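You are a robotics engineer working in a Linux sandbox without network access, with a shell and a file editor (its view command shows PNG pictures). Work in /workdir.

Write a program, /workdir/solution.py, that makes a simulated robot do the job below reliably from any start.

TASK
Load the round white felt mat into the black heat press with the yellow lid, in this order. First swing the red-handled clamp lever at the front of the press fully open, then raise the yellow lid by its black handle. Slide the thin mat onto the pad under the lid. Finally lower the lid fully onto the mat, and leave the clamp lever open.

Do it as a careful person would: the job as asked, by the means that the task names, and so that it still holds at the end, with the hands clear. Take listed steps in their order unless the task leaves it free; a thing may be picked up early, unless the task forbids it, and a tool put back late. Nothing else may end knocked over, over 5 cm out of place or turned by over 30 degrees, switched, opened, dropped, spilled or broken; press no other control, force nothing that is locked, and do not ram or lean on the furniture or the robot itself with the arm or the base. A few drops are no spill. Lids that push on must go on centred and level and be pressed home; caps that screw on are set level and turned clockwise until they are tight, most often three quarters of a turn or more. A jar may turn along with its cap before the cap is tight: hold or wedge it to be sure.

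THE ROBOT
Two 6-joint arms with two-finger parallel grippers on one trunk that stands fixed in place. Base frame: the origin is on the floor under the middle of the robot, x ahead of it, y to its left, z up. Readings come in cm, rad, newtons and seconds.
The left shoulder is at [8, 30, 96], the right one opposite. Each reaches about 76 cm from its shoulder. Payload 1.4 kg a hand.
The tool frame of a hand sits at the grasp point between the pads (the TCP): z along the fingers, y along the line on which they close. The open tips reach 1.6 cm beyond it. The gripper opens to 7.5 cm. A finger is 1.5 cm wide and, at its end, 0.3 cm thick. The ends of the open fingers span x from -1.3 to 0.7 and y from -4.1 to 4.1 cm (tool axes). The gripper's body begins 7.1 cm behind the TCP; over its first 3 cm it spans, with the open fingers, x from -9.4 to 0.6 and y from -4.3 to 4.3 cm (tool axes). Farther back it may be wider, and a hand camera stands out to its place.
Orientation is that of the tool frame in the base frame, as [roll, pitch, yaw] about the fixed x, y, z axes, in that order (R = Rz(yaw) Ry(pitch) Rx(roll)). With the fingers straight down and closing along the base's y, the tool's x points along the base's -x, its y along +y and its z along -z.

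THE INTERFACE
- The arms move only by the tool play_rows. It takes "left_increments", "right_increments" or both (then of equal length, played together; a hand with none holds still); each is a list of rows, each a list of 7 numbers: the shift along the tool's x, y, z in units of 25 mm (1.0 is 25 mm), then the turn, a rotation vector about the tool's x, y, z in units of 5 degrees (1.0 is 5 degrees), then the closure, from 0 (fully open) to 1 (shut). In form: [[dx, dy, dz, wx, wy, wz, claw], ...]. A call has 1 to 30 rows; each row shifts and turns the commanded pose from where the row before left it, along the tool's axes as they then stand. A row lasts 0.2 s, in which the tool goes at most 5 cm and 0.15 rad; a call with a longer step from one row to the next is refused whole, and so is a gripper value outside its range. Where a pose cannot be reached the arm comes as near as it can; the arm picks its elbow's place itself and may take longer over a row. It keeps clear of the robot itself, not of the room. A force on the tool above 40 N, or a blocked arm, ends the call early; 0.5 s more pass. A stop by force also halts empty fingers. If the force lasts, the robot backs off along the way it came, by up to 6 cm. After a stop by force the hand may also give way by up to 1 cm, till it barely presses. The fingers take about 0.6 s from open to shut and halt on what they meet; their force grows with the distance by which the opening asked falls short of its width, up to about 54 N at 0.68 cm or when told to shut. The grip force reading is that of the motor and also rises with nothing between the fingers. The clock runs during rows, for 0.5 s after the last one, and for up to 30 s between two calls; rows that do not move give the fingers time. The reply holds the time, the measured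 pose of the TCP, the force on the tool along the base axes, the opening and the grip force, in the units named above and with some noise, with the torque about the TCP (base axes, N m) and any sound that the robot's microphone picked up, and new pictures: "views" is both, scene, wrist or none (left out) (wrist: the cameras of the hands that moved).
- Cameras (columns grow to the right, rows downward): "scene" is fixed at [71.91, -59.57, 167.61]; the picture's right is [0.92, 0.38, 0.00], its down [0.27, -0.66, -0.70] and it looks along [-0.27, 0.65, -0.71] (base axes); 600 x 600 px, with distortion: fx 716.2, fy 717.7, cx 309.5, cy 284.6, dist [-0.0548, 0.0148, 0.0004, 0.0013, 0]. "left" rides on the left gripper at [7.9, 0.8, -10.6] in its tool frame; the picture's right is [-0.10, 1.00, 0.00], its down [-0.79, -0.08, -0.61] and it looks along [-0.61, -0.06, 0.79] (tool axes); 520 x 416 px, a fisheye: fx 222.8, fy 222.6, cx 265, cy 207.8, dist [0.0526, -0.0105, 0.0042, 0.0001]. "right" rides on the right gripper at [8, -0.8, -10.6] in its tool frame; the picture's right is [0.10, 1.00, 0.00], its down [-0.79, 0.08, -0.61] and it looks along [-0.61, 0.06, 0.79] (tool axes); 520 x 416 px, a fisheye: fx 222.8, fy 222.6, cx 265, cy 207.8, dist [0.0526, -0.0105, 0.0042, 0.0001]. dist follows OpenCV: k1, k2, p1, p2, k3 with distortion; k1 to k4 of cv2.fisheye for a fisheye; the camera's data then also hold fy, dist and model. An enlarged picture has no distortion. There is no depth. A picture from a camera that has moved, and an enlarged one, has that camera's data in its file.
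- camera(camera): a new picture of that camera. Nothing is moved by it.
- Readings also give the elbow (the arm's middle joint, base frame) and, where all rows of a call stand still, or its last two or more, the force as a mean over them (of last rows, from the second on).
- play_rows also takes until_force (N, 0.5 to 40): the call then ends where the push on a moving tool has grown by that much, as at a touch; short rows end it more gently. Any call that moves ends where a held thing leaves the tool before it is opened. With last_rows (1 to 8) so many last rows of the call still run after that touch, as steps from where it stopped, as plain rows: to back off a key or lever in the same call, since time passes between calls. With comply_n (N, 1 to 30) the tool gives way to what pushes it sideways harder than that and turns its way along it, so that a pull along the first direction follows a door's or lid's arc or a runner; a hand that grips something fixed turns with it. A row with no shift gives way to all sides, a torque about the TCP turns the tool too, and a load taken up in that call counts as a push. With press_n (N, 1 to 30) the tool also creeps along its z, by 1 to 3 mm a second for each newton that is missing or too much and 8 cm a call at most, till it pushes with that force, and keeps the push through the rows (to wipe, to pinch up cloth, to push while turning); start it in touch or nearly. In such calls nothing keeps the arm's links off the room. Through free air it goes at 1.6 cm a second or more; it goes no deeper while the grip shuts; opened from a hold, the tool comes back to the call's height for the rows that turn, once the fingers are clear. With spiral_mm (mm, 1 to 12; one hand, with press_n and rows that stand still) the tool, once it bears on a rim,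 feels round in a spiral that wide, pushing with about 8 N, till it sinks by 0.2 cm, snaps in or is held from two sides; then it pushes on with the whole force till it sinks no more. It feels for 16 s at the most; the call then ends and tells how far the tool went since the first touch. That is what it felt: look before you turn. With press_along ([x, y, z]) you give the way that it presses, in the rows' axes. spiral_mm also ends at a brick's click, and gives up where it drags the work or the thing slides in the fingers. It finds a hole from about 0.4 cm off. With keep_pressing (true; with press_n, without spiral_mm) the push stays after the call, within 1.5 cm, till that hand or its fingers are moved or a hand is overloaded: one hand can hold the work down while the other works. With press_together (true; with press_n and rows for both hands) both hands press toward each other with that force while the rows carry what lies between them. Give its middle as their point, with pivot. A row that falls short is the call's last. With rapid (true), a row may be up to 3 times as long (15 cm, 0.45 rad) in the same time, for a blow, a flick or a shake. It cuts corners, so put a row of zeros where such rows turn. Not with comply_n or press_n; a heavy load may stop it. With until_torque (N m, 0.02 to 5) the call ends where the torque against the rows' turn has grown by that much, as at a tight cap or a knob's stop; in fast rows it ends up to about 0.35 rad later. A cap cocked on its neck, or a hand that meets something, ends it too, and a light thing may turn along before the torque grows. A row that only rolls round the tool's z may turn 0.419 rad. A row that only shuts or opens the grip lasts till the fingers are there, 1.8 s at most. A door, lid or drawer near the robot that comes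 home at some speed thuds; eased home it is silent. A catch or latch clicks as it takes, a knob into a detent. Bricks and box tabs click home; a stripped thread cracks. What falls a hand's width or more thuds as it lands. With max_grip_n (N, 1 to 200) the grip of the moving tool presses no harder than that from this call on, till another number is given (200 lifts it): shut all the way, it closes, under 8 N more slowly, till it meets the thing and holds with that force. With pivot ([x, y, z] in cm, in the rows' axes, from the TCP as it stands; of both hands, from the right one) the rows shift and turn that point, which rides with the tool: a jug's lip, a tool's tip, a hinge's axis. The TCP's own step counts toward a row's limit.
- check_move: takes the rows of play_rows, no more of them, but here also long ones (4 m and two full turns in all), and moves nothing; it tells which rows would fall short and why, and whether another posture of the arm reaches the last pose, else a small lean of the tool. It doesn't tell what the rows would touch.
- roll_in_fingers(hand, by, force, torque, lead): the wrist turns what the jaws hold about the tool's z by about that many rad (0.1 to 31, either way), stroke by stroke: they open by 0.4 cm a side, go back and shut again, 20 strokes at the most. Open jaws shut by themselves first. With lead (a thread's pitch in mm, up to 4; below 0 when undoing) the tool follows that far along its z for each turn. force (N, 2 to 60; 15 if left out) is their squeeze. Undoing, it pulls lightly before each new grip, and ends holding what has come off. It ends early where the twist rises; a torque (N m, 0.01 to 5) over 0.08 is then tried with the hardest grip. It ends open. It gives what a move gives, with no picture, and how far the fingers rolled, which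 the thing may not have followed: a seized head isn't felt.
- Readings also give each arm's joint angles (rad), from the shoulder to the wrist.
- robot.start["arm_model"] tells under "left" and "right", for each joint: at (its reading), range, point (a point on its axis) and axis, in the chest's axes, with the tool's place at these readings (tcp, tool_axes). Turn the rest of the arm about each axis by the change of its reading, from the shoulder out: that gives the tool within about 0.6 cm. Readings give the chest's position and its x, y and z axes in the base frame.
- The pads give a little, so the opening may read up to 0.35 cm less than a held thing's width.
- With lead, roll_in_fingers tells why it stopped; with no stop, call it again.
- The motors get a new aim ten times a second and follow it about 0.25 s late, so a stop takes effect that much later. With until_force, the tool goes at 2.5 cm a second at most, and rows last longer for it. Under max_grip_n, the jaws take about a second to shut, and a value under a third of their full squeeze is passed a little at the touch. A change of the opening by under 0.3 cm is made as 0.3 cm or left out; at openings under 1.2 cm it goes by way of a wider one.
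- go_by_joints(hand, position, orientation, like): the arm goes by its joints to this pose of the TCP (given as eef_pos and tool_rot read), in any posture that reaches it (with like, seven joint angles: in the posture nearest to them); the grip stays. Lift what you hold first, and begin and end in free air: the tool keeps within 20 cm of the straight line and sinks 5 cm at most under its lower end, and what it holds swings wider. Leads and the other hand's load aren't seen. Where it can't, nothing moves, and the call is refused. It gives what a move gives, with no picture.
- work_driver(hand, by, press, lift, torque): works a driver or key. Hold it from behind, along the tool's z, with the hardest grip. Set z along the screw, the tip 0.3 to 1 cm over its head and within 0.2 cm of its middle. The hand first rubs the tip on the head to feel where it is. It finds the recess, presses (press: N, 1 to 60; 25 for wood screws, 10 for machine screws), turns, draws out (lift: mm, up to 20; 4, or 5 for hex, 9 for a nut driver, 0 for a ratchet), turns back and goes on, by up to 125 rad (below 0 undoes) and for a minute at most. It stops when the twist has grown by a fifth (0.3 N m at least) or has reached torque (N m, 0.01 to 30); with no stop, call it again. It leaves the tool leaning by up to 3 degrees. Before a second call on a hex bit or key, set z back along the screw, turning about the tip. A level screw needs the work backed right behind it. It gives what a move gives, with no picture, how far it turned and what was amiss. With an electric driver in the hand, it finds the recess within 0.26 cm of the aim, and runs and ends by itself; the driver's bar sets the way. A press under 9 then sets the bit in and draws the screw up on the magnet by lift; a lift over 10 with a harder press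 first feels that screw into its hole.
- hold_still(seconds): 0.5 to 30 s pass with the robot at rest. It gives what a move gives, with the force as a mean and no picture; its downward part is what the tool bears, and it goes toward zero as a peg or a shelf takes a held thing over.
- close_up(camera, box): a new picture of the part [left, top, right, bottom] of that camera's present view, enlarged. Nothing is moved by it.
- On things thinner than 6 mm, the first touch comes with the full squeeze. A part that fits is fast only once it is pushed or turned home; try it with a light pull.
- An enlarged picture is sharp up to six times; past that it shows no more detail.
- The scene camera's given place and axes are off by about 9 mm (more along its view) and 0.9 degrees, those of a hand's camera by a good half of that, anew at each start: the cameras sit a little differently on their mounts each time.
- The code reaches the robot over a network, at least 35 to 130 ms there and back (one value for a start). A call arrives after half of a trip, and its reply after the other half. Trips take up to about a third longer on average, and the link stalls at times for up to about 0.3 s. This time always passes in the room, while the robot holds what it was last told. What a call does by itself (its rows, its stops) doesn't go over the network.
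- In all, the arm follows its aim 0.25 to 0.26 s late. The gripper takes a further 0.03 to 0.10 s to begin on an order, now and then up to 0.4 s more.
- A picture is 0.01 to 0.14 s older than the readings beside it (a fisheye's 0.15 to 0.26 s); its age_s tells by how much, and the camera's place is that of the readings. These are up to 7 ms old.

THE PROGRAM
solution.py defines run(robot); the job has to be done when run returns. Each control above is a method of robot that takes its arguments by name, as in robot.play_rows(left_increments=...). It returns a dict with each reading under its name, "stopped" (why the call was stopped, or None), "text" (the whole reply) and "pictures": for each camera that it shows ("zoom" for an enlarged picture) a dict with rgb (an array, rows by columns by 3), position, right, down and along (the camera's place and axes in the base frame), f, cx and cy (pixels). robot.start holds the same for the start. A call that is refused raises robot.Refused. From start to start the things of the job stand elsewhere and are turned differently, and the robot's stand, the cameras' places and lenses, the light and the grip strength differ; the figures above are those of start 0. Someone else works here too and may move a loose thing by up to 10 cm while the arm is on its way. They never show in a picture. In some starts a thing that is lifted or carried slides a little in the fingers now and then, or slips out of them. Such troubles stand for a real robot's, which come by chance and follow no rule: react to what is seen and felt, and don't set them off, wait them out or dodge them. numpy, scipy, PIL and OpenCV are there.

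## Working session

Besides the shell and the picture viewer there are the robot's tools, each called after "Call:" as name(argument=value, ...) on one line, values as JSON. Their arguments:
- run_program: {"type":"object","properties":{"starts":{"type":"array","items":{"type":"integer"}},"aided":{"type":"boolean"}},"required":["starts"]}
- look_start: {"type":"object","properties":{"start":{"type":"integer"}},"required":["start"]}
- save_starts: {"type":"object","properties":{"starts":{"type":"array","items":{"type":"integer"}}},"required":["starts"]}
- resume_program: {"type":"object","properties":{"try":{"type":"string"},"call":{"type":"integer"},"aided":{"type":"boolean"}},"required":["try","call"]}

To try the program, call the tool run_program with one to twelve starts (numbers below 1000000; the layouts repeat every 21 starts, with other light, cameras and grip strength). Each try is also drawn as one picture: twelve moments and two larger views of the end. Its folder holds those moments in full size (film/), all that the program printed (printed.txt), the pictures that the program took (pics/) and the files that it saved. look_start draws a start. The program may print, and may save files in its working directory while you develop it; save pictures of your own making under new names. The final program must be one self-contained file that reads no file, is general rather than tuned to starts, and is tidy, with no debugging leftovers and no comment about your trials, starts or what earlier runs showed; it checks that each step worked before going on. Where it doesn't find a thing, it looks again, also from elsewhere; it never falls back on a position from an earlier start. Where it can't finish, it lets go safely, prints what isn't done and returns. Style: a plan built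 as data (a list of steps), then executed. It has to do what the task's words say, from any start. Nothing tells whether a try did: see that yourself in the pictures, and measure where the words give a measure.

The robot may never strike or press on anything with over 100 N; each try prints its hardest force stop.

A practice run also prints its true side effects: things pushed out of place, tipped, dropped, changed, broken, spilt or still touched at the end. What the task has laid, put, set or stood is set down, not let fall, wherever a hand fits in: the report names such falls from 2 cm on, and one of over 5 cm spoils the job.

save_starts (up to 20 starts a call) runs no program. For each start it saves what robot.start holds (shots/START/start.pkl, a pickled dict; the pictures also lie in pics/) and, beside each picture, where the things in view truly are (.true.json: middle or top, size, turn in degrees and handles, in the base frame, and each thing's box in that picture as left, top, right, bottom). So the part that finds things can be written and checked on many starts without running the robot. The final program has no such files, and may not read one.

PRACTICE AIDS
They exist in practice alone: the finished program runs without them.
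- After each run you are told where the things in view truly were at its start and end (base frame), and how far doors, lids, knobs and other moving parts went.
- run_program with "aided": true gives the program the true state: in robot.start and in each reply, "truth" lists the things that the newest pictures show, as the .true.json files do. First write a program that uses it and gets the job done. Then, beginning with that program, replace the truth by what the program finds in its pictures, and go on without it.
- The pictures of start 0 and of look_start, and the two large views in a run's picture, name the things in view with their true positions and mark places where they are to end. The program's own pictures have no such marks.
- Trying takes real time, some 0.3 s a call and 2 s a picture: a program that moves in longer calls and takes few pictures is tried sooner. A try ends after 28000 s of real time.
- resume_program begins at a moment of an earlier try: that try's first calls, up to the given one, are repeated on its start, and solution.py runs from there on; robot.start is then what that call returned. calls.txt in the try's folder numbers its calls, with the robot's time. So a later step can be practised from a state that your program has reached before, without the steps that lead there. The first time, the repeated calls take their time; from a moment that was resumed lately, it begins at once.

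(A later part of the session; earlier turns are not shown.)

```bash
cd /workdir && cat src/p3.py src/p4.py
```

```text
# ---------------------------------------------------------------- the arms

FULL_GAP = 7.5
STIFFNESS = np.array([80.0, 80.0, 80.0, 17.0, 17.0, 14.0])          # of the joints, in N m / rad
REST = np.array([0.0, -0.65, 2.2, 1.0, np.pi / 2, 0.0])             # joint angles of a folded arm
JOINT_MARGIN = 0.06                                                 # rad kept from the ends of their ranges
CHASSIS = (Box("chassis", [-8, -42.5, 80], [16, 42.5, 86]), Box("chassis", [-7, -7, 0], [7, 7, 81], 7),
           Box("chassis", [1.5, -34.5, 82], [10.5, -25.5, 101], 4.5), Box("chassis", [1.5, 25.5, 82], [10.5, 34.5, 101], 4.5))

# Balls (x, y, z, radius) in the tool frame that fill a finger, y from its inner face, and the rest of the hand.
FINGER = np.array([[x, radius, z, radius] for z, radius, xs in (
    (1.3, 0.2, (0.45, -0.6)), (0.0, 0.25, (0.45, -1.4)), (-1.5, 0.3, (0.45, -2.3)), (-3.2, 0.6, (0.3, -3.2)),
    (-5.2, 1.0, (0.0, -2.4, -4.7)), (-6.6, 1.0, (0.0, -4.3, -8.4))) for x in xs])
HAND = np.array([[x, y, -8.6, 1.6] for x in (-7.9, -4.4, -0.9) for y in (-2.8, 0, 2.8)]
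                + [[-4.35, 0, z, 3.1] for z in (-11.5, -14.5, -17.0)]
                + [[1, 0, -13.3, 0.9], [3, 0, -12.7, 0.9], [5.3, 0, -12.0, 0.9], [8.4, 0, -11.0, 2.0]])
FINGERS = 2 * len(FINGER)


class Chain:
    """The kinematics of one arm in the base frame, for many postures at once."""

    def __init__(self, start, side):
        model, chest, axes = start["arm_model"][side], start["chest position"], np.array(start["chest axes"])
        self.used = np.flatnonzero(length(np.array(model["axis"])) > 0.5)
        self.at, self.ranges = np.array(model["at"])[self.used], np.array(model["range"])[self.used]
        self.points = np.array(model["point"])[self.used] @ axes + chest
        self.axes = unit(np.array(model["axis"])[self.used] @ axes)
        self.tool = np.array(model["tcp"]) @ axes + chest, orthonormal((np.array(model["tool_axes"]) @ axes).T)
        centre = self.points[5] + self.axes[5] * ((self.points[4] - self.points[5]) @ self.axes[5])
        self.wrist = (centre - self.tool[0]) @ self.tool[1]
        self.links = length(np.diff(np.vstack([self.points[1:4], centre]), axis=0))
        self.signs = np.sign([self.axes[0, 2], 1, 1, 1, -self.axes[4] @ self.tool[1][:, 0]])
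        self.zero = self.at[:5] - self.signs * self.angles(self.tool[0][None], self.tool[1][None])[0]

    def forward(self, joints):
        """Tool positions and rotations, and the points and axes of the joints."""
        turn, shift, points, axes = np.tile(np.eye(3), (len(joints), 1, 1)), np.zeros((len(joints), 3)), [], []
        for point, axis, angle in zip(self.points, self.axes, (joints - self.at).T):
            points.append(turn @ point + shift)
            axes.append(turn @ axis)
            turn = turn @ rotation(np.outer(angle, axis))
            shift = points[-1] - turn @ point
        return turn @ self.tool[0] + shift, turn @ self.tool[1], np.stack(points, 1), np.stack(axes, 1)

    def angles(self, positions, turns):
        """The swing, the three angles in the arm's plane and the wrist's bend out of it."""
        upper, fore, last = self.links
        wrist, fingers = positions + turns @ self.wrist - self.points[0], turns[:, :, 2]
        ahead = unit(wrist * [1, 1, 0])
        dip = np.arctan2((fingers * ahead).sum(1), fingers[:, 2]) % (2 * np.pi)
        shoulder = self.points[1] - self.points[0]
        out = length(wrist[:, :2]) - length(shoulder[:2]) - last * np.sin(dip)
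        up = wrist[:, 2] - shoulder[2] - last * np.cos(dip)
        elbow = np.arccos(np.clip((out ** 2 + up ** 2 - upper ** 2 - fore ** 2) / (2 * upper * fore), -1, 1))
        lean = np.arctan2(out, up) - np.arctan2(fore * np.sin(elbow), upper + fore * np.cos(elbow))
        return np.column_stack([np.arctan2(ahead[:, 1], ahead[:, 0]), lean, elbow, dip - lean - elbow,
                                np.arcsin(np.clip((fingers * np.cross(Z, ahead)).sum(1), -1, 1))])

    def inverse(self, positions, turns):
        """Joint angles for the poses, and how far (rad) each is from the limits; below 0 it is out of reach."""
        joints = np.column_stack([self.zero + self.signs * self.angles(positions, turns), np.zeros(len(positions))])
        _, reached, _, axes = self.forward(joints)
        joints[:, 5] = (rotation_vector(turns @ reached.transpose(0, 2, 1)) * axes[:, 5]).sum(1)
        missed = length(self.forward(joints)[0] - positions) > 0.4
        return joints, np.where(missed, -1, self.slack(joints))

    def slack(self, joints):
        """How far the joints are from their ends, from a stretched elbow and from a folded wrist."""
        low = np.maximum(self.ranges[:, 0], [-9, -9, self.zero[2] + 0.2, -9, self.zero[4] - 1.33, -9])
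        high = np.minimum(self.ranges[:, 1], [9, 9, 9, 9, self.zero[4] + 1.33, 9])
        return np.minimum(joints - low, high - joints).min(-1)

    def loaded(self, joints, forces, torques):
        """The joint aims at which the soft arm stands in these postures while it exerts forces and torques."""
        positions, _, points, axes = self.forward(joints)
        moments = np.cross((positions[:, None] - points) / 100, forces[..., None, :]) + torques[..., None, :]
        return joints + (axes * moments).sum(-1) / STIFFNESS

    def balls(self, joints, gap, twist):
        """Centres and radii of balls that fill the fingers, the hand and the arm."""
        positions, turns, points, _ = self.forward(joints)
        finger = FINGER + [0, gap / 2, 0, 0]
        hand = np.vstack([finger, finger * [1, -1, 1, 1], HAND])
        wrist = positions + turns @ self.wrist
        links = [wrist + 4.7 * unit(points[:, 4] - wrist), (points[:, 3] + points[:, 4]) / 2]
        links += [points[:, 3] + (points[:, 2] - points[:, 3]) * part for part in np.linspace(0, 1, 6)]
        links += [(points[:, 1] + 2 * points[:, 2]) / 3]
        centres = np.concatenate([positions[:, None] + hand[:, :3] @ (turns @ twist).transpose(0, 2, 1),
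                                  np.stack(links, 1)], 1)
        return centres, np.append(hand[:, 3], np.full(len(links), 3.7))


def stacked(poses):
    return np.array([pose[0] for pose in poses]), np.array([pose[1] for pose in poses])


class Arm:
    """One arm with its camera.  Poses are true ones in the press frame; `aim` and `read` are the robot's own.

    The readings are off by a shift and by a twist of the tool.  Each look at the press measures both:
    `origin` is where the readings put the press.
    """

    def __init__(self, robot, side):
        self.robot, self.side, self.chain = robot, side, Chain(robot.start, side)
        self.take(robot.start)
        self.aim, self.asked_gap = self.read, FULL_GAP
        self.origin, self.axes, self.twist = np.zeros(3), np.eye(3), np.eye(3)
        self.mount, self.mount_fit = None, -1.0
        self.calibrate(View(robot.start["pictures"][side]))

    def take(self, reply):
        side = self.side
        self.read = np.array(reply[side + "_eef_pos"]), Rotation.from_euler("xyz", reply[side + "_tool_rot"]).as_matrix()
        self.joints = np.array(reply[side + "_joint angles"])[self.chain.used]
        self.gap = reply[side + "_finger_gap"]

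    @property
    def pose(self):
        return (self.read[0] - self.origin) @ self.axes, self.axes.T @ self.read[1] @ self.twist

    @property
    def folded(self):
        return np.abs(self.joints - REST).max() < 0.2

    def to_base(self, pose):
        return self.origin + pose[0] @ self.axes.T, self.axes @ pose[1] @ self.twist.T

    def solve(self, poses):
        return self.chain.inverse(*self.to_base(stacked(poses)))

    def balls(self, joints, gap):
        """The arm's balls in the press frame and in the base frame, and their radii."""
        centres, radii = self.chain.balls(joints, gap, self.twist)
        return (centres - self.origin) @ self.axes, centres, radii

    # -- the camera

    def calibrate(self, view):
        mount, fit = fit_mount(view.within(*self.read), self.gap)
        if fit > self.mount_fit:
            self.mount, self.mount_fit = (mount.eye, mount.axes), fit

    def view(self):
        """A new picture of the hand's camera, placed in the press frame by the readings."""
        reply = self.robot.camera(camera=self.side)
        view = View(reply["pictures"][self.side])
        if self.gap > FULL_GAP - 0.1:
            self.calibrate(view)
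        return self.mounted(view)

    def mounted(self, view):
        view, (position, turn) = view.placed(*self.mount), self.pose
        finger = np.vstack([corners for corners, _ in FINGER_OUTLINES]) + self.gap / 2 * Y
        for outline in (finger, finger * [1, -1, 1], HAND_OUTLINE):
            view.hide(outline)
        return view.placed(position + turn @ view.eye, turn @ view.axes)

    def relocate(self, view):
        """Learn the errors of the readings from a view that has been fitted to the press."""
        turn = view.axes @ self.mount[1].T
        self.origin = self.read[0] - self.axes @ (view.eye - turn @ self.mount[0])
        self.twist = self.read[1].T @ self.axes @ turn

    # -- moving

    def play(self, aims, gap=None, step=3.0, **options):
        """Send the aim through poses in the base frame; False if the robot stopped on the way."""
        self.asked_gap = self.asked_gap if gap is None else gap
        closure = float(np.clip(1 - self.asked_gap / FULL_GAP, 0, 1))
        rows, (position, turn) = [], self.aim
        for goal in aims:
            way, spin = goal[0] - position, rotation_vector(turn.T @ goal[1])
            count = max(1, int(np.ceil(max(length(way) / step, length(spin) / min(0.12, step / 20)))))
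            for _ in range(count):
                rows.append([*map(float, np.append(way @ turn / 2.5, np.degrees(spin) / 5) / count), closure])
                position, turn = position + way / count, turn @ rotation(spin / count)
        self.aim = position, turn
        for first in range(0, len(rows), 30):
            reply = self.robot.play_rows(**{self.side + "_increments": rows[first:first + 30]}, **options)
            self.take(reply)
            if reply["stopped"]:
                self.aim = self.read
                return False
        return True

    def play_joints(self, joints, **options):
        return self.play(list(zip(*self.chain.forward(joints)[:2])), **options)

    def fingers(self, gap, force=200):
        self.play([self.aim], gap, max_grip_n=force)

    def relax(self):
        """Bring the aim back to where the hand is, so that it stops pushing."""
        self.play([self.read])

    def move(self, *poses, step=1.5, gap=None):
        """Go through nearby poses in straight lines, keeping the present allowance for the arm's sag."""
        sag = np.clip(self.aim[0] - self.read[0], -0.7, 0.7)
        if not self.play([shifted(self.to_base(pose), sag) for pose in poses], gap, step):
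            raise Trouble(f"the {self.side} arm met something")

    def settle(self, pose, within=0.15):
        goal = self.to_base(pose)
        for _ in range(4):
            way, spin = goal[0] - self.read[0], rotation_vector(goal[1] @ self.read[1].T)
            if length(way) < within and length(spin) < within / 7:
                break
            if length(way) > 3 or length(goal[0] - self.aim[0]) > 3:
                raise Trouble(f"the {self.side} hand did not get to its place")
            self.play([(self.aim[0] + way, rotation(spin) @ self.aim[1])])

    def go(self, *poses, **options):
        self.move(*poses, **options)
        self.settle(poses[-1])

    def pushing(self, poses, forces, torques=np.zeros(3)):
        """Joint aims for passing through the poses while the hand exerts these forces (N) and torques (N m)."""
        aims = self.chain.loaded(self.solve(poses)[0], np.asarray(forces) @ self.axes.T, torques @ self.axes.T)
        return np.clip(aims, *(self.chain.ranges + [0.01, -0.01]).T)


# ---------------------------------------------------------------- looking and getting about

JOINT_REACH = np.array([45.0, 40.0, 30.0, 20.0, 15.0, 8.0])         # about how far each joint swings the hand, cm / rad
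TRAVEL_ROOM, TRAVEL_SLACK = 3.5, 0.25                               # cm from things and rad from the joints' limits
LOOKOUTS = [(np.array(place, float), heading(azimuth, pitch, 0)) for place, azimuth, pitch in (
    ((-28, 4, 30), -10, 45), ((-24, 20, 26), -25, 50), ((-26, -12, 30), 10, 45), ((-18, 32, 24), -40, 55))]
TABLE = Box("table", [-100, -100, -10], [100, 100, 0])
# The table beside and behind the press is left to the other things that stand there.
KEEP_OUT = [Box("others", [8, 16.5, -10], [80, 44, 40], 8), Box("others", [8, -44, -10], [80, -16.5, 40], 8),
            Box("others", [-12, 40, -10], [80, 80, 3.5]), Box("others", [-12, -80, -10], [80, -40, 3.5])]


def apart(posture, other):
    return length((posture - other) * JOINT_REACH)


def between(start, goal):
    return np.linspace(start, goal, int(apart(start, goal) / 2.5) + 2)[1:]


class Cell:
    """The robot at the press: what is known of both, and safe ways from one pose to another."""

    def __init__(self, robot):
        self.robot, self.arms = robot, [Arm(robot, side) for side in ("right", "left")]
        self.frame = None
        self.lid = self.lever = 0.0
        self.chance = np.random.default_rng(0)

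    def scene(self):
        return View(self.robot.camera(camera="scene")["pictures"]["scene"])

    def sight(self, view, swing, measure):
        """Fit a view to the press; None if it does not fit.  With `measure` the lid and the lever are fitted too."""
        play = 4 if measure else 0.3
        seen, loose = (fit_press(view, self.lid, self.lever, swing, play, doubt) for doubt in (0.4, 2.0))
        seen = loose if loose.fit > seen.fit + 0.04 else seen
        if measure and seen.lid_fit < 0.5:
            others = [fit_press(view, lid, self.lever, swing, play) for lid in np.linspace(0, LID_TRAVEL, 9)]
            seen = max([seen] + [other for other in others if other.lid_fit > 0.55], key=lambda other: other.fit)
        if measure and seen.lever_fit < 0.3:
            others = [fit_press(seen.view, seen.lid, lever, 0, play, 0.4) for lever in np.linspace(0, LEVER_TRAVEL, 9)]
            seen = max([seen] + [other for other in others if other.lever_fit > 0.5], key=lambda other: other.lever_fit)
        return seen if seen.fit > 0.47 and length(seen.view.eye - view.eye) < 6 else None

    def survey(self, measure=False):
        return self.sight(self.scene().within(*self.frame), 2, measure)

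    def look(self, arm, measure=False):
        seen = self.sight(arm.view(), 9, measure)
        if seen and not measure:
            arm.relocate(seen.view)
        return seen

    def sightings(self, measure=False):
        """Fitted views of the press, first from where the cameras are and then from other places."""
        looks = [lambda: self.look(self.arm, measure), lambda: self.survey(measure)]
        for pose in [None] + LOOKOUTS:
            if pose is not None:
                if self.rate(self.arm, [pose], self.arm.gap) < 1:
                    continue
                self.travel(self.arm, pose)
            yield from filter(None, (look() for look in (looks[::-1] if measure else looks)))

    def room(self, arm, joints, gap, touch=(), table=TABLE, parts=None):
        """The clearance of each posture.  The fingers may touch the parts named in `touch`."""
        centres, in_base, radii = arm.balls(joints, gap)
        rooms = [(box.distance(in_base) - radii).min(1) for box in CHASSIS]
        for box in (parts or press_parts(self.lid, self.lever)) + KEEP_OUT + [table]:
            first = FINGERS if box.name in touch else 0
            rooms.append((box.distance(centres[:, first:]) - radii[first:]).min(1))
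        for other in self.arms:
            if other is not arm:
                _, theirs, sizes = other.balls(REST[None], FULL_GAP)
                rooms.append((length(in_base[:, :, None] - theirs[0, FINGERS - 1:]) - radii[:, None]
                              - sizes[FINGERS - 1:]).min((1, 2)))
        return np.min(rooms, 0)

    def rate(self, arm, poses, gap, **options):
        """How well the arm can pass through the poses, by clearance and joint limits; below 0 it cannot."""
        joints, slack = arm.solve(poses)
        if slack.min() < JOINT_MARGIN:
            return -10.0
        return min(self.room(arm, joints, gap, **options).min() - 0.3, 10 * slack.min(), 3)

    def choose(self, ways, gap, **options):
        """The arm and the list of poses, out of the given ones, that leave the most room; earlier ones are preferred."""
        rated = [(self.rate(arm, poses, gap, **options), arm, poses) for arm in self.arms for poses in ways]
        rated = [(min(rate, 2) - 0.5 * (arm is not self.arm), arm, poses) for rate, arm, poses in rated if rate > 0]
        if not rated:
            raise Trouble("no hand can get there")
        return max(rated, key=lambda entry: entry[0])[1:]

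    def route(self, arm, goal, gap):
        """Postures that lead to the goal clear of everything, found by growing a tree from either end.

        Near the ends the clearance and the distance from the joints' limits may be as small as they are there.
        """
        ends = np.array([arm.joints, goal])
        end_room, end_slack = self.room(arm, ends, gap), arm.chain.slack(ends)

        def free_part(start, aim):
            path = between(start, aim)
            away = apart(path[:, None], ends)
            free = self.room(arm, path, gap) > np.minimum((end_room - 0.4 + 0.1 * away).min(1), TRAVEL_ROOM)
            free &= arm.chain.slack(path) > np.minimum((end_slack - 0.03 + 0.003 * away).min(1), TRAVEL_SLACK)
            return path[:np.append(free, False).argmin()], free.all()

        def grow(tree, aim, steps=None):
            branch = min(tree, key=lambda branch: apart(branch[-1], aim))
            part, arrived = free_part(branch[-1], aim)
            tree.append(branch + list(part[:steps]))
            return arrived

        def shortened(path):
            corners, done = [path[0]], 0
            while done < len(path) - 1:
                done = next((i for i in range(len(path) - 1, done + 1, -3) if free_part(path[done], path[i])[1]), done + 1)
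                corners.append(path[done])
            return [corners[0], *np.vstack([between(a, b) for a, b in zip(corners, corners[1:])])]

        trees = [[[end]] for end in ends]
        for ours, theirs in [trees, trees[::-1]] * 300:
            if grow(theirs, ours[-1][-1]):
                path = trees[0][-1] + trees[1][-1][-2::-1]
                return np.array(shortened(shortened(path[::-1])[::-1])[1:])
            aim = ends[0] + (goal - ends[0]) * self.chance.random() + self.chance.normal(0, 0.4, 6)
            grow(theirs, np.clip(aim, *(arm.chain.ranges + [TRAVEL_SLACK, -TRAVEL_SLACK]).T), 6)
        raise Trouble(f"the {arm.side} arm finds no free way")

    def swing(self, arm, joints, gap=None):
        gap = arm.asked_gap if gap is None else gap
        if not arm.play_joints(self.route(arm, joints, max(gap, arm.gap)), gap=gap, step=4.0):
            raise Trouble(f"the {arm.side} arm was stopped on its way")

    def park(self, arm):
        if not arm.folded:
            self.swing(arm, REST, FULL_GAP)

    def travel(self, arm, pose, gap=None):
        """Take the hand to a pose in free air, with the other arm out of the way."""
        if arm is not self.arm:
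            self.park(self.arm)
            self.arm = arm
        joints, slack = arm.solve([pose])
        if slack[0] < 0:
            raise Trouble(f"the {arm.side} arm cannot reach its place")
        self.swing(arm, joints[0], gap)

    def approach(self, arm, pose, gap):
        """Travel to a pose and put the hand there exactly, by a look at the press; returns what it saw."""
        self.travel(arm, pose, gap)
        for _ in range(2):
            seen = self.look(arm)
            close = length(arm.pose[0] - pose[0]) < 1.5
            arm.go(pose)
            if seen and close:
                break
        return seen.view if seen else arm.view()
```

```bash
cd /workdir && cat src/p5.py src/p6.py dev/tail.py
```

```text
# ---------------------------------------------------------------- the steps

LID_GOAL, LID_ENOUGH, LID_LEAST = 58.0, 53.0, 45.0
LIFT_MOMENT, LOWER_MOMENT = 5.8, -1.2           # N m that move the lid on its stiff hinge
MOST_MOMENT = 7.8                               # N m to which the lift may grow where the lid lags
LIFT_COUPLE = 1.5                               # N m of that which the wrist gives as a twist
HANDLE_GAP = 5.2
# Grips from the side on an upright of the handle, with the lid shut.
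HANDLE_GRIPS = [placing(-depth * Z, heading(-side * azimuth, pitch, 0), np.array([HANDLE_X, side * HANDLE_HALF, height]))
                for side in (1, -1) for azimuth in (60, 68, 52, 45, 75)
                for pitch, height, depth in ((0, 13.4, 1.0), (-10, 13.9, 0.5), (-15, 14.2, 0.4))]

FINGERTIP = np.array([0.65, 0.0, 1.6])          # between the corners of the fingers that touch a surface first
DRAW_GAP, DRAW_PRESS = 3.0, 6.0                 # for drawing the mat over the table, in cm and N
DRAW_HEADINGS = [(azimuth, pitch) for pitch in (68, 55, 45) for azimuth in (0, -20, 20, -40, 40)]
DRAW_SPOTS = np.array([[0, 0, 0], [-2, 0, 0], [-4, 0, 0], [-4, 3, 0], [-4, -3, 0]])
INSET = 3.9                                     # of the mat's middle from the table's edge, for taking it
PINCH_GAP, RELEASE_GAP = 5.1, 2.2
PINCH_DEPTH = 3.6                               # of the upper fingertip within the mat's rim
LIFT_PATH = np.array([[0.7, 0, 3], [2.1, 0, 6], [4.2, 0, 9], [7.0, 0, 12]])
HELD_AT = np.array([-2.0, 0.0, 8.0])            # the mat's middle in the tool frame
CARRY_ROOM = 1.6                                # between the carried mat's lowest point and the pad
LAY_OFFSET = 7.3                                # at most, from the pad's middle to where the mat is let go
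NUDGE_PRESS = 2.5                               # N of the fingertips on the pad
NUDGE_HEADINGS = [(azimuth, pitch) for pitch in (36, 44) for azimuth in range(-70, 71, 10)]
NUDGE_RUN_UP = 1.0
CENTRED, WELL_ON = 0.5, 1.4                     # the miss that is aimed at, and the largest that is accepted
ON_TABLE, AT_EDGE, IN_HAND, ON_PAD, IN_PLACE = range(5)


def hinge_push(poses, moment, couple):
    """The forces and the torque with which a hand in these poses puts a moment on the lid."""
    arms = (stacked(poses)[0] - HINGE) * [1, 0, 1] / 100
    return np.cross(Y, arms) / length(arms)[:, None] ** 2 * (moment - couple), couple * Y


def beyond_pad(places):
    return np.abs(places[..., :2]).max(-1) - PAD_HALF


def nudges(mat, widest):
    """Pushes on the rim of a mat on the pad: its shift, and whether the fingertips stand on the pad or beside it."""
    for way in about(Z, np.arange(-widest, widest + 1, 4)) @ X:
        shifts = np.outer(np.arange(-mat @ way, 0.2, -0.1), way)
        on_pad = beyond_pad(mat - (MAT_RADIUS + NUDGE_RUN_UP) * way) < -0.4
        if not on_pad:
            shifts = shifts[beyond_pad(mat + shifts - MAT_RADIUS * way) > 0.1]
        if len(shifts):
            yield shifts[0], on_pad


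def least_miss(mat):
    """How near to the pad's middle the mat comes with one more push at most, which counts a little too."""
    return min([length(mat)] + [length(mat + shift) + 0.2 for shift, on_pad in nudges(mat, 64) if on_pad])


class Job(Cell):
    """The actions of the job and their checks."""

    def __init__(self, robot):
        super().__init__(robot)
        self.mat = None                         # where its middle was last seen
        self.held = None                        # its middle in the tool frame while it is in the fingers
        self.lifted = []                        # the poses by which it left the table
        self.stage = None                       # how far it has come, if that is known
        self.edge = (0.0, 0.0, 0.0)             # of the table, as find_table_edge tells it
        self.lift_moment = LIFT_MOMENT
        self.strokes = self.pushes = 0

    def let_go(self, arm, gap, away):
        arm.relax()
        arm.fingers(gap)
        arm.move(shifted(arm.pose, away))

    # -- the press

    def search_views(self):
        yield View(self.robot.start["pictures"]["scene"])
        for bend in (0.0, 0.6, -0.6):
            for arm in self.arms:
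                arm.play_joints(between(arm.joints, REST + bend * np.eye(6)[4]))
            yield self.scene()
            yield from (arm.view() for arm in self.arms)

    def locate_press(self):
        self.frame = next(filter(None, map(find_press, self.search_views())), None)
        if self.frame is None:
            raise Trouble("the press is not to be seen")
        for arm in self.arms:
            arm.origin, arm.axes = self.frame
        self.fold_arms()
        for seen in filter(None, [self.survey()] + [self.look(arm) for arm in self.arms]):
            self.edge = max(self.edge, find_table_edge(seen.view))

    def press_is_located(self):
        for seen in self.sightings() if self.frame else ():
            self.edge = max(self.edge, find_table_edge(seen.view))
            if self.edge[0] > 0.45:
                return True
        return False

    def open_lever(self):
        ways = [[(lever_point(angle, 12.5), heading(0, pitch - 0.2 * angle, 0))
                 for angle in np.linspace(self.lever, LEVER_TRAVEL + 7, 15)] for pitch in (50, 40, 60)]
        arm, poses = self.choose([[shifted(way[0], [-4, 0, 5])] + way for way in ways], 2.0, touch=["lever"])
        self.approach(arm, poses[0], FULL_GAP)
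        arm.go(poses[1])
        arm.fingers(0, 15)
        if not 1.4 < arm.gap < 2.7:
            raise Trouble("the lever is not in the fingers")
        arm.move(*poses[2:])
        self.lever = LEVER_TRAVEL
        self.let_go(arm, HANDLE_GAP, [-4, 0, 6])

    def lever_is_open(self):
        for seen in self.sightings(measure=True):
            if seen.lever_fit > 0.4:
                self.lever = float(np.clip(seen.lever, 0, LEVER_TRAVEL))
                return self.lever > LEVER_TRAVEL - 4
        return False

    def stroke_end(self, arm, grip, angles, parts):
        """How many of the lid's angles the arm can pass with this grip and then let go, and how well."""
        poses = [swung(grip, HINGE, angle) for angle in angles]
        joints, slack = arm.solve(poses)
        clear, clear_slack = arm.solve([backed(pose, 5) for pose in poses])
        aims = arm.pushing(poses, *self.lid_push(poses, angles[-1]))
        count, worst, best = 0, 1.0, 0.0
        for i, there in enumerate(parts):
            worst = min(worst, 10 * (slack[i] - JOINT_MARGIN), 10 * arm.chain.slack(aims[i]) - 0.15)
            if worst > 0:
                worst = min(worst, self.room(arm, joints[[i]], HANDLE_GAP, ["handle"], parts=there)[0] - 0.4)
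            if worst <= 0:
                break
            if clear_slack[i] > JOINT_MARGIN and self.room(arm, clear[[i]], HANDLE_GAP, parts=there)[0] > 0.5:
                count, best = i + 1, worst
            elif i == 0:
                break
        return count, best

    def lid_push(self, poses, goal):
        return hinge_push(poses, *((self.lift_moment, LIFT_COUPLE) if goal > self.lid else (LOWER_MOMENT, 0.0)))

    def plan_stroke(self, goal):
        """An arm, a grip and the angles through which they take the lid toward the goal."""
        angles = np.linspace(self.lid, goal, int(abs(goal - self.lid) / 2.5) + 2)
        parts = [press_parts(angle, self.lever) for angle in angles]
        for least in (5, 2):
            for arm in self.arms:
                ends = [(*self.stroke_end(arm, grip, angles, parts), grip) for grip in HANDLE_GRIPS]
                count, _, grip = max(ends, key=lambda end: end[0] + 4 * min(end[1], 0.6))
                if count >= min(least, len(angles)):
                    return arm, grip, angles[:count]
        raise Trouble("no hand can take the lid's handle")

    def stroke(self, goal):
        """Take the lid toward the goal with one grip; returns the angle that was meant to be reached."""
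        arm, grip, angles = self.plan_stroke(goal)
        self.approach(arm, backed(swung(grip, HINGE, self.lid), 5), HANDLE_GAP)
        arm.go(swung(grip, HINGE, self.lid))
        arm.fingers(0)
        if not 1.3 < arm.gap < 2.8:
            raise Trouble("the lid's handle is not in the fingers")
        poses = [swung(grip, HINGE, angle) for angle in [self.lid] * 3 + list(angles)]
        forces, torque = self.lid_push(poses, goal)
        shares = np.minimum(np.arange(1, len(poses) + 1) / 4, 1)[:, None]
        aims = arm.pushing(poses, shares * forces, shares * torque)
        if arm.play_joints(aims, step=1.2) and angles[-1] == 0:
            arm.play_joints(arm.pushing(poses[-1:], 2.2 * forces[-1:]), step=0.7)
        before, after = swung(grip, HINGE, 0)[0] - HINGE, arm.pose[0] - HINGE
        self.lid = float(np.clip(np.degrees(np.arctan2(after[2], -after[0]) - np.arctan2(before[2], -before[0])), 0, LID_TRAVEL))
        self.let_go(arm, HANDLE_GAP, -5 * arm.pose[1][:, 2])
        return angles[-1]

    def lid_angle(self):
        for seen in self.sightings(measure=True):
            if seen.lid_fit > 0.5:
                self.lid = float(np.clip(seen.lid, 0, LID_TRAVEL))
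                return self.lid
        raise Trouble("the lid is not to be seen")

    def raise_lid(self):
        self.strokes += 1
        lag = self.stroke(LID_GOAL) - self.lid
        self.lift_moment = min(self.lift_moment + np.clip(0.15 * lag, -0.3, 0.7), MOST_MOMENT)

    def lid_is_up(self):
        return self.lid_angle() > (LID_ENOUGH if self.strokes < 6 else LID_LEAST)

    def lower_lid(self):
        self.stroke(0.0)

    def lid_is_down(self):
        return self.lid_angle() < 1.5

    # -- the mat

    def mat_in(self, view):
        place = find_mat(view, PAD_TOP, np.arange(-9, 10), np.arange(-10, 11)) if self.lid > 30 else None
        return find_mat(view, 0, np.arange(-26, 16), np.arange(-40, 41)) if place is None else place

    def locate_mat(self):
        places = (self.mat_in(seen.view) for seen in self.sightings())
        self.mat = next((place for place in places if place is not None), None)
        if self.mat is None:
            raise Trouble("the mat is not to be seen")
        return self.mat

    def mat_nearby(self, view):
        """How far the mat lies, in this view, from where it was last seen."""
        near = np.arange(-12, 13)
        place = find_mat(view, self.mat[2] - MAT_THICKNESS, self.mat[0] + near, self.mat[1] + near)
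        if place is None or length(place - self.mat) > 2.5:
            raise Trouble("the mat is no longer where it was")
        return place - self.mat

    def wipe(self, arm, first, last, press):
        """Press the fingertips down, take them from one pose to the other and lift them."""
        def fingertip():
            return (arm.pose[0] + arm.pose[1] @ FINGERTIP) * [1, 1, 0]

        def push(poses, force):
            if not arm.play_joints(arm.pushing(poses, force), step=0.7):
                raise Trouble("the fingertips do not slide")

        down, way = -press * Z, unit(last[0] - first[0])
        end, lead = last[0] + last[1] @ FINGERTIP, np.zeros(3)
        push([first], down)
        push(glide(first, last, 6), down + 0.4 * press * way)
        for _ in range(5):
            miss = end * [1, 1, 0] - fingertip()
            if not 0.15 < miss @ way < 4:
                break
            lead = lead + 0.8 * miss
            push([shifted(last, lead)], down + 0.4 * press * way)
        here = placing(FINGERTIP, last[1], fingertip() + end[2] * Z - 0.2 * way)
        push([here, here, shifted(here, 1.5 * Z)], np.outer([1, 0, 0], down))

    def draw_mat(self, goal):
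        """Set the fingertips on the mat and draw it over the table till its middle is at the goal."""
        ways = []
        for spot, (azimuth, pitch) in itertools.product(DRAW_SPOTS, DRAW_HEADINGS):
            places = np.array([self.mat, goal]) + spot
            if all(x > self.edge_at(y) + 1.5 for x, y, _ in places):
                first, last = (placing(FINGERTIP, heading(azimuth, pitch, 0), place) for place in places)
                ways.append([backed(first, 7), first, last, backed(shifted(last, 1.5 * Z), 5)])
        arm, (over, first, last, clear) = self.choose(ways, DRAW_GAP, touch=["table"])
        first = shifted(first, self.mat_nearby(self.approach(arm, over, DRAW_GAP)))
        arm.go(shifted(first, 1.0 * Z))
        self.mat_nearby(arm.view())
        self.wipe(arm, first, last, DRAW_PRESS)
        arm.move(clear)

    def edge_at(self, y):
        _, x, slope = self.edge
        return x + slope * y

    def ways_to_pad(self, start, held, side):
        """Ways on which the held mat goes in over the pad from the side, the fingers staying just outside it."""
        for azimuth, pitch, turn in itertools.product((65, 58, 50), (12, 15, 18), (35, 20)):
            outer, inner = (heading(-side * angle, pitch, -90 * side) for angle in (azimuth - turn, azimuth))
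            height = PAD_TOP + CARRY_ROOM + MAT_RADIUS * np.sin(np.radians(pitch))
            offset = min(PAD_HALF + 0.6 - side * (inner @ (FINGERTIP - held))[1], LAY_OFFSET)
            outside = placing(held, outer, np.array([-9, side * 23, height]))
            inside = placing(held, inner, np.array([-2, side * offset, height]))
            down = shifted(inside, (BASE_TOP + 1.8 - inside[0][2]) * Z)
            yield offset, glide(start, outside, 5, held) + glide(outside, inside, 5, held) + [down, backed(down, 5)]

    def best_way_to_pad(self, arm, start, held, side):
        rated = [(self.rate(arm, way, RELEASE_GAP, touch=["base", "pad"]), offset, way)
                 for offset, way in self.ways_to_pad(start, held, side)]
        rate, _, way = max(rated, key=lambda entry: min(entry[0], 1.0) - 0.2 * entry[1])
        return rate, way

    def best_pinch(self, mat):
        """The rating, the arm and the poses for taking a mat that hangs over the table's edge at this place."""
        side, options = np.sign(mat[1]), []
        table = Box("table", [self.edge_at(mat[1]), -100, -TABLE_THICKNESS], [100, 100, 0])
        for arm, pitch, turn in itertools.product(self.arms, (40, 46), (0, 10, 20)):
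            hand = heading(side * (turn - 50), pitch, -110 * side)
            upper_tip = np.array([0, 1.25 * np.sign(hand[2, 1]), 1.6])
            pinch = placing(upper_tip, hand, mat - about(Z, side * (turn - 20)) @ X * (MAT_RADIUS - PINCH_DEPTH))
            before = shifted(backed(pinch, 3), 2 * Z)
            poses = [shifted(before, 6 * Z), before, pinch] + [shifted(pinch, step) for step in LIFT_PATH]
            rate = self.rate(arm, poses, PINCH_GAP, touch=["table"], table=table)
            if rate > 0:
                rate = min(rate, self.best_way_to_pad(arm, poses[-1], HELD_AT, side)[0], 1.0)
            options.append((rate, arm, poses))
        return max(options, key=lambda option: option[0])

    def draw_mat_to_edge(self):
        places = [np.array([self.edge_at(y) + INSET, y, MAT_THICKNESS]) for y in np.sign(self.mat[1]) * np.array([24, 23, 26, 29])]
        self.draw_mat(max(places, key=lambda place: self.best_pinch(place)[0]))

    def take_mat(self):
        rate, arm, poses = self.best_pinch(self.mat)
        self.mat_nearby(self.approach(arm, poses[0], PINCH_GAP))
        arm.go(poses[1])
        shift = self.mat_nearby(arm.view())
        self.lifted = [shifted(pose, shift) for pose in poses[2:]]
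        arm.go(self.lifted[0], step=1.0)
        arm.fingers(0, 12)
        self.held = HELD_AT
        arm.move(*self.lifted[1:], step=1.0)
        arm.fingers(0)

    def lay_mat_on_pad(self):
        arm, side = self.arm, np.sign(self.mat[1])

        def best_way():
            rate, way = self.best_way_to_pad(arm, arm.pose, self.held, side)
            if rate <= 0:
                raise Trouble("the hand cannot bring the mat to the pad")
            return way

        way = best_way()
        arm.go(*way[:5])
        self.look(arm)
        seen = self.survey()
        if seen:
            position, turn = arm.pose
            near = np.arange(-4, 5)
            place = find_mat(seen.view.within(position, turn[:, [2, 0, 1]]), -MAT_THICKNESS, self.held[2] + near, self.held[0] + near)
            self.held = self.held if place is None else place[[1, 2, 0]]
        way = best_way()
        arm.go(*way[4:8])
        self.look(arm)
        inside, down, clear = way[-3:]
        arm.go(inside)
        arm.go(shifted(inside, (MAT_THICKNESS - CARRY_ROOM) * Z), step=0.7)
        arm.fingers(RELEASE_GAP)
        self.held = None
        arm.move(down, step=0.7)
        arm.move(clear, shifted(clear, 6 * Z), step=1.0)

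    def plan_nudge(self):
        """The arm and the poses for the best push on the mat's rim, and whether the fingertips stand on the pad.

        None if no hand can get at the rim.
        """
        mat = self.mat * [1, 1, 0]
        corner = 2 * np.array([-1, np.sign(mat[1]), 0])      # from here the pad's corner leaves room for the fingertips

        def cost(nudge):
            shift, on_pad = nudge
            return max(least_miss(mat + shift), 0.4), not on_pad, length(mat + shift - (0 if on_pad else corner))

        for shift, on_pad in sorted(nudges(mat, 124), key=cost):
            way, height, ways = unit(shift), PAD_TOP if on_pad else PAD_TOP - 0.55, []
            for azimuth, pitch in NUDGE_HEADINGS:
                hand = heading(azimuth, pitch, 0)
                overhang = np.tan(np.radians(pitch)) * (unit(hand[:, 2] * [1, 1, 0]) @ way)
                if 0 < overhang < 0.75:
                    touch = mat - MAT_RADIUS * way + height * Z
                    ahead = 0.2 + overhang * (PAD_TOP + MAT_THICKNESS - height)
                    first = placing(FINGERTIP, hand, touch - (NUDGE_RUN_UP + (not on_pad)) * way)
                    last = placing(FINGERTIP, hand, touch + shift - ahead * way)
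                    ways.append([shifted(backed(first, 5), 3 * Z), first, last, shifted(backed(last, 5), 3 * Z - way)])
            with contextlib.suppress(Trouble):
                return (*self.choose(ways, 0, touch=["pad", "base"]), on_pad)
        return None

    def centre_mat(self):
        nudge = self.plan_nudge()
        if nudge is None:
            raise Trouble("no hand can get at the mat's rim")
        arm, (over, first, last, clear), on_pad = nudge
        self.pushes += 1
        self.mat_nearby(self.approach(arm, over, 0))
        if on_pad:
            arm.go(shifted(first, 0.8 * Z))
            self.wipe(arm, first, last, NUDGE_PRESS)
        else:
            arm.go(first)
            arm.go(*glide(first, last, 3), step=0.7)
            arm.move(shifted(last, unit(first[0] - last[0])), step=0.7)
        arm.move(clear)

    def inspect_mat(self):
        if self.held is not None and 0.1 < self.arm.gap < 0.8:
            return IN_HAND
        self.held = None
        x, y, z = self.locate_mat()
        if z > 1:
            miss = np.hypot(x, y)
            as_near_as_can_be = miss < WELL_ON and (miss < CENTRED + 0.1 * self.pushes or self.plan_nudge() is None)
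            return IN_PLACE if as_near_as_can_be else ON_PAD
        overhangs = abs(x - self.edge_at(y) - INSET) < 1.0 and abs(y) > BASE_HALF + MAT_RADIUS + 0.5
        return AT_EDGE if overhangs and self.best_pinch(self.mat)[0] > 0 else ON_TABLE

    def mat_has_come(self, stage):
        if self.stage is None:
            self.stage = self.inspect_mat()
        return self.stage >= stage

    # -- the end, and what to do after trouble

    def fold_arms(self):
        for arm in self.arms:
            self.park(arm)

    def arms_are_folded(self):
        return all(arm.folded for arm in self.arms)

    def recover(self):
        """Stop pushing, let go of the press and get the hand away from what it is close to."""
        arm = self.arm
        arm.relax()
        if self.frame is None or self.held is not None:
            return
        if arm.asked_gap == 0 and arm.gap > 0.8:
            arm.fingers(HANDLE_GAP)
        ways = [shifted(backed(arm.pose, back), up * Z) for back, up in ((0, 0), (4, 0), (4, 3), (0, 4))]
        arm.move(max(ways, key=lambda pose: self.rate(arm, [pose], arm.gap)))

    def put_mat_back(self):
        if self.held is not None:
            self.arm.move(*glide(self.arm.pose, shifted(self.lifted[-1], 3 * Z), 6, self.held), *self.lifted[::-1], step=1.0)
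            self.held = None
            self.let_go(self.arm, PINCH_GAP, 2 * Z - 5 * self.arm.pose[1][:, 2])


# ---------------------------------------------------------------- the plan

# A step acts until its check passes, `tries` times at most.  After each act the checks go on from
# the step that lies `back` places earlier, so that a mat that has moved or slipped is fetched anew.
Step = namedtuple("Step", "name act check tries back")

PLAN = [
    Step("find the press and the table's edge", Job.locate_press, Job.press_is_located, 2, 0),
    Step("open the clamp lever", Job.open_lever, Job.lever_is_open, 4, 0),
    Step("raise the lid", Job.raise_lid, Job.lid_is_up, 8, 0),
    Step("draw the mat to the table's edge", Job.draw_mat_to_edge, lambda job: job.mat_has_come(AT_EDGE), 12, 0),
    Step("take the mat", Job.take_mat, lambda job: job.mat_has_come(IN_HAND), 8, 1),
    Step("lay the mat on the pad", Job.lay_mat_on_pad, lambda job: job.mat_has_come(ON_PAD), 6, 2),
    Step("slide the mat to the middle of the pad", Job.centre_mat, lambda job: job.mat_has_come(IN_PLACE), 9, 3),
    Step("lower the lid", Job.lower_lid, Job.lid_is_down, 6, 0),
    Step("take the hands away", Job.fold_arms, Job.arms_are_folded, 3, 0),
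]


def attempt(job, action):
    """The action's result; after trouble the hand is made safe and the result is False."""
    troubles = (Trouble, job.robot.Refused)
    try:
        return action(job)
    except troubles as trouble:
        print(f"trouble: {trouble}")
        with contextlib.suppress(*troubles):
            job.recover()
        return False


def execute(job, plan):
    """Work through the plan; returns the steps that are left undone."""
    tries, index = Counter(), 0
    while index < len(plan):
        step = plan[index]
        if attempt(job, step.check):
            index += 1
        elif tries[step.name] == step.tries:
            break
        else:
            print(step.name)
            tries[step.name] += 1
            attempt(job, step.act)
            job.stage = None
            index -= step.back
    return plan[index:]


def run(robot):
    job = Job(robot)
    undone = execute(job, PLAN)
    if undone:
        attempt(job, Job.put_mat_back)
        attempt(job, Job.fold_arms)
        print("not done:", "; ".join(step.name for step in undone))
    else:
        print("done: the mat lies on the pad, the lid is down and the clamp lever is open")


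# ======== DEV TAIL
import functools, pickle, traceback, builtins
LOG = open('log.txt', 'w')
def print(*a):
    builtins.print(*a, file=LOG, flush=True)
    if str(a[0]).startswith(('trouble', 'done', 'not done')): builtins.print(*a)
np.set_printoptions(precision=2, suppress=True, linewidth=200)
class Spy:
    def __init__(s, robot):
        s.r = robot; s.start = robot.start; s.Refused = robot.Refused; s.T = {}; s.t = 0; s.n = 0; s.last = None; s.fr = None; s.upd(robot.start); s.fmax = 0
        if 'arm_model' not in s.start: s.start = dict(s.start, **START0)
    def upd(s, r):
        for t in r.get('truth', []) or []: s.T[t['name']] = t
        s.t = r.get('time_s', s.t); s.last = r
    def __getattr__(s, k):
        f = getattr(s.r, k)
        def g(**kw):
            r = f(**kw); s.n += 1; s.upd(r)
            if r.get('stopped'): print('   !! STOP call', s.n, str(r['stopped'])[:160])
            for line in r['text'].split('\n'):
                if k != 'check_move' and not line.startswith(('time_s', 'left_', 'right_', 'chest', 'stops so far', 'stopped')) and 'picture' not in line and line.strip(): print('   !! NOTE call', s.n, line[:200])
            if r.get('sound'): print('   sound', r['sound'])
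            for sd in ('left', 'right'):
                if sd + '_increments' in kw and k == 'play_rows': s.fmax = max(s.fmax, float(np.linalg.norm(r[sd + '_force'])))
            return r
        return g
    def frame(s):
        h = s.T['heat press']; a = np.radians(h['yaw'] + 90); u = np.array([np.cos(a), np.sin(a), 0])
        o = np.array(h['centre']) - 3 * u; o[2] = h['foot_top_z'][0]
        return o, np.column_stack([u, np.cross(Z, u), Z])
    def truth(s):
        if 'heat press' not in s.T: return ''
        if s.fr is None: s.fr = s.frame()
        o, F = s.fr; g = lambda n, k: s.T.get(n, {}).get(k); m = g('felt slipmat', 'centre')
        return f"TRUE lever={g('heat press clamp lever','now')} lid={g('heat press lid','now')} mat={None if m is None else ((np.array(m)-o)@F).round(1)} tilt={g('felt slipmat','tilt')}"
VERBOSE = 1
def wrap(cls, name, after):
    f = getattr(cls, name)
    @functools.wraps(f)
    def g(self, *a, **k):
        r = f(self, *a, **k); after(self, r, *a); return r
    setattr(cls, name, g)
def att(R):
    z = R[:, 2]; return '(%d,%d)' % (round(np.degrees(np.arctan2(z[1], z[0]))), round(np.degrees(-np.arcsin(z[2]))))
def after_look(j, r, arm, *k):
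    if VERBOSE or r is None: print(f'  look c{j.robot.n} {arm.side[0]} {arm.pose[0].round(1)}{att(arm.pose[1])}', None if r is None else 'fit %.2f %.2f %.2f lid %.1f lever %.1f' % (*r[3:], r.lid, r.lever), 'org', arm.origin.round(1), 'tw', np.degrees(rotation_vector(arm.twist)).round(1))
def after_survey(j, r, *k):
    if VERBOSE or r is None: print(f'  survey c{j.robot.n}', None if r is None else 'fit %.2f %.2f %.2f lid %.1f lever %.1f' % (*r[3:], r.lid, r.lever))
wrap(Cell, 'look', after_look); wrap(Cell, 'survey', after_survey)
wrap(Job, 'locate_mat', lambda j, r: print('  mat', r, j.robot.truth()))
wrap(Job, 'mat_nearby', lambda j, r, arm: VERBOSE and print('  near', j.mat + r, j.robot.truth()))
wrap(Job, 'plan_stroke', lambda j, r, goal: print('  stroke', r[0].side, att(r[1][1]), r[2][[0, -1]]))
tipof = lambda p: (p[0] + p[1] @ FINGERTIP).round(1)
wrap(Job, 'plan_nudge', lambda j, r: r and print('  nudge', r[0].side, att(r[1][1][1]), tipof(r[1][1]), tipof(r[1][2]), 'pad' if r[2] else 'outside'))
wrap(Job, 'wipe', lambda j, r, arm, first, last, press: VERBOSE and print('  wiped to', tipof(arm.pose), 'for', tipof(last)))
wrap(Arm, 'fingers', lambda a, r, *k: VERBOSE and print(f'  fingers c{a.robot.n} {k} gap {a.gap} at {a.pose[0]}'))
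_attempt = attempt
def attempt(job, action):
    job.robot.fmax = 0
    r = _attempt(job, action)
    if r is None: print(f'  -> c{job.robot.n} t={job.robot.t} Fmax={job.robot.fmax:.0f} lid={job.lid:.1f} held={job.held}')
    elif action.__name__ != '<lambda>': print('  check', action.__name__, r, f'lid={job.lid:.1f} lever={job.lever:.1f}', job.robot.truth())
    return r
_run = run
FIRST, LAST = 0, 99
def run(robot):
    robot = Spy(robot)
    if FIRST == 0 and LAST == 99: return _run(robot)
    if FIRST: 
        robot.start = dict(robot.start, pictures={c: robot.camera(camera=c)['pictures'][c] for c in ('left', 'right', 'scene')})
    job = Job(robot)
    if FIRST: resume(job)
    print(execute(job, [st if FIRST <= i else st._replace(check=lambda j: True) for i, st in enumerate(PLAN[:LAST])]))
START0={'arm_model': {'left': {'at': [0.00559, 0.13509, 0.0, 2.06315, 0.94021, 1.57725, -0.00367], 'range': [[-2.58309, 3.01942], [-1.53589, 2.05949], [0.0, 0.0], [0.03491, 3.05433], [-1.53589, 1.53589], [0.03491, 3.10669], [-2.05949, 2.05949]], 'point': [[6.0, 30.0, -4.09], [8.0, 29.99, 0.0], [8.0, 29.99, 0.0], [11.56, 29.97, 26.16], [34.91, 29.83, 16.63], [38.89, 29.82, 9.25], [34.95, 29.86, 5.7]], 'axis': [[0.0, 0.0, -1.0], [0.0056, 1.0, 0.0], [0.0, 0.0, 0.0], [0.0056, 1.0, 0.0], [0.0056, 1.0, 0.0], [1.0, -0.0056, 0.0031], [-0.0031, -0.0064, 1.0]], 'slides': [False, False, False, False, False, False, False], 'tcp': [30.59, 29.98, -7.41], 'tool_axes': [[-1.0, 0.0093, -0.0031], [0.0093, 0.9999, 0.0064], [0.0031, 0.0064, -1.0]]}, 'right': {'at': [0.00471, 0.46461, 0.0, 1.62839, 1.04632, 1.57795, -0.00541], 'range': [[-2.58309, 3.01942], [-1.53589, 2.05949], [0.0, 0.0], [0.03491, 3.05433], [-1.53589, 1.53589], [0.03491, 3.10669], [-2.05949, 2.05949]], 'point': [[6.0, -30.0, -4.09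], [8.0, -29.99, 0.0], [8.0, -29.99, 0.0], [19.83, -29.93, 23.6], [44.06, -29.82, 16.58], [48.02, -29.8, 9.19], [44.08, -29.84, 5.65]], 'axis': [[0.0, 0.0, 1.0], [-0.0047, 1.0, 0.0], [0.0, 0.0, 0.0], [-0.0047, 1.0, 0.0], [-0.0047, 1.0, 0.0], [-1.0, -0.0047, -0.0022], [0.0022, -0.0071, -1.0]], 'slides': [False, False, False, False, False, False, False], 'tcp': [39.71, -29.98, -7.46], 'tool_axes': [[-0.9999, -0.0102, -0.0021], [-0.0102, 0.9999, -0.0071], [0.0022, -0.0071, -1.0]]}}, 'chest axes': [[1.0, 0.0, 0.0], [0.0, 1.0, 0.0], [0.0, 0.0, 1.0]], 'chest position': [-0.0, -0.01, 95.99]}

def resume(job):
    robot = job.robot; o, F = FRAME
    job.frame = np.array(o, float), np.array(F, float)
    T = robot.T; job.lid = T['heat press lid']['now']; job.lever = 65.
    if 'heat press' not in T: robot.fr = job.frame
    for a in job.arms:
        a.origin, a.axes = job.frame; a.asked_gap = a.gap
        if MOUNTS.get(a.side): a.mount = tuple(np.array(x) for x in MOUNTS[a.side]); a.mount_fit = 1
    job.look(job.arm); job.edge = (1, -21.9, 0)
c45 = np.sqrt(.5); F45 = [[c45, -c45, 0], [c45, c45, 0], [0, 0, 1]]
FR = {'A': ([67.18, -7.82, 80], F45), 'B': ([70.7, -4.25, 80], F45), 'C': ([67.18, -0.72, 80], F45), 'D': ([52, -53, 80], np.eye(3))}
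MOUNTS = {}
wrap(Job, 'press_is_located', lambda j, r: print('  edge', np.array(j.edge)))
wrap(Job, 'raise_lid', lambda j, r: print('  moment %.2f' % j.lift_moment))
_lp = Job.press_is_located
wrap(Job, 'lid_angle', lambda j, r: pickle.dump({a.side: [x.tolist() for x in a.mount] for a in j.arms}, open('mounts.pkl', 'wb')))
```

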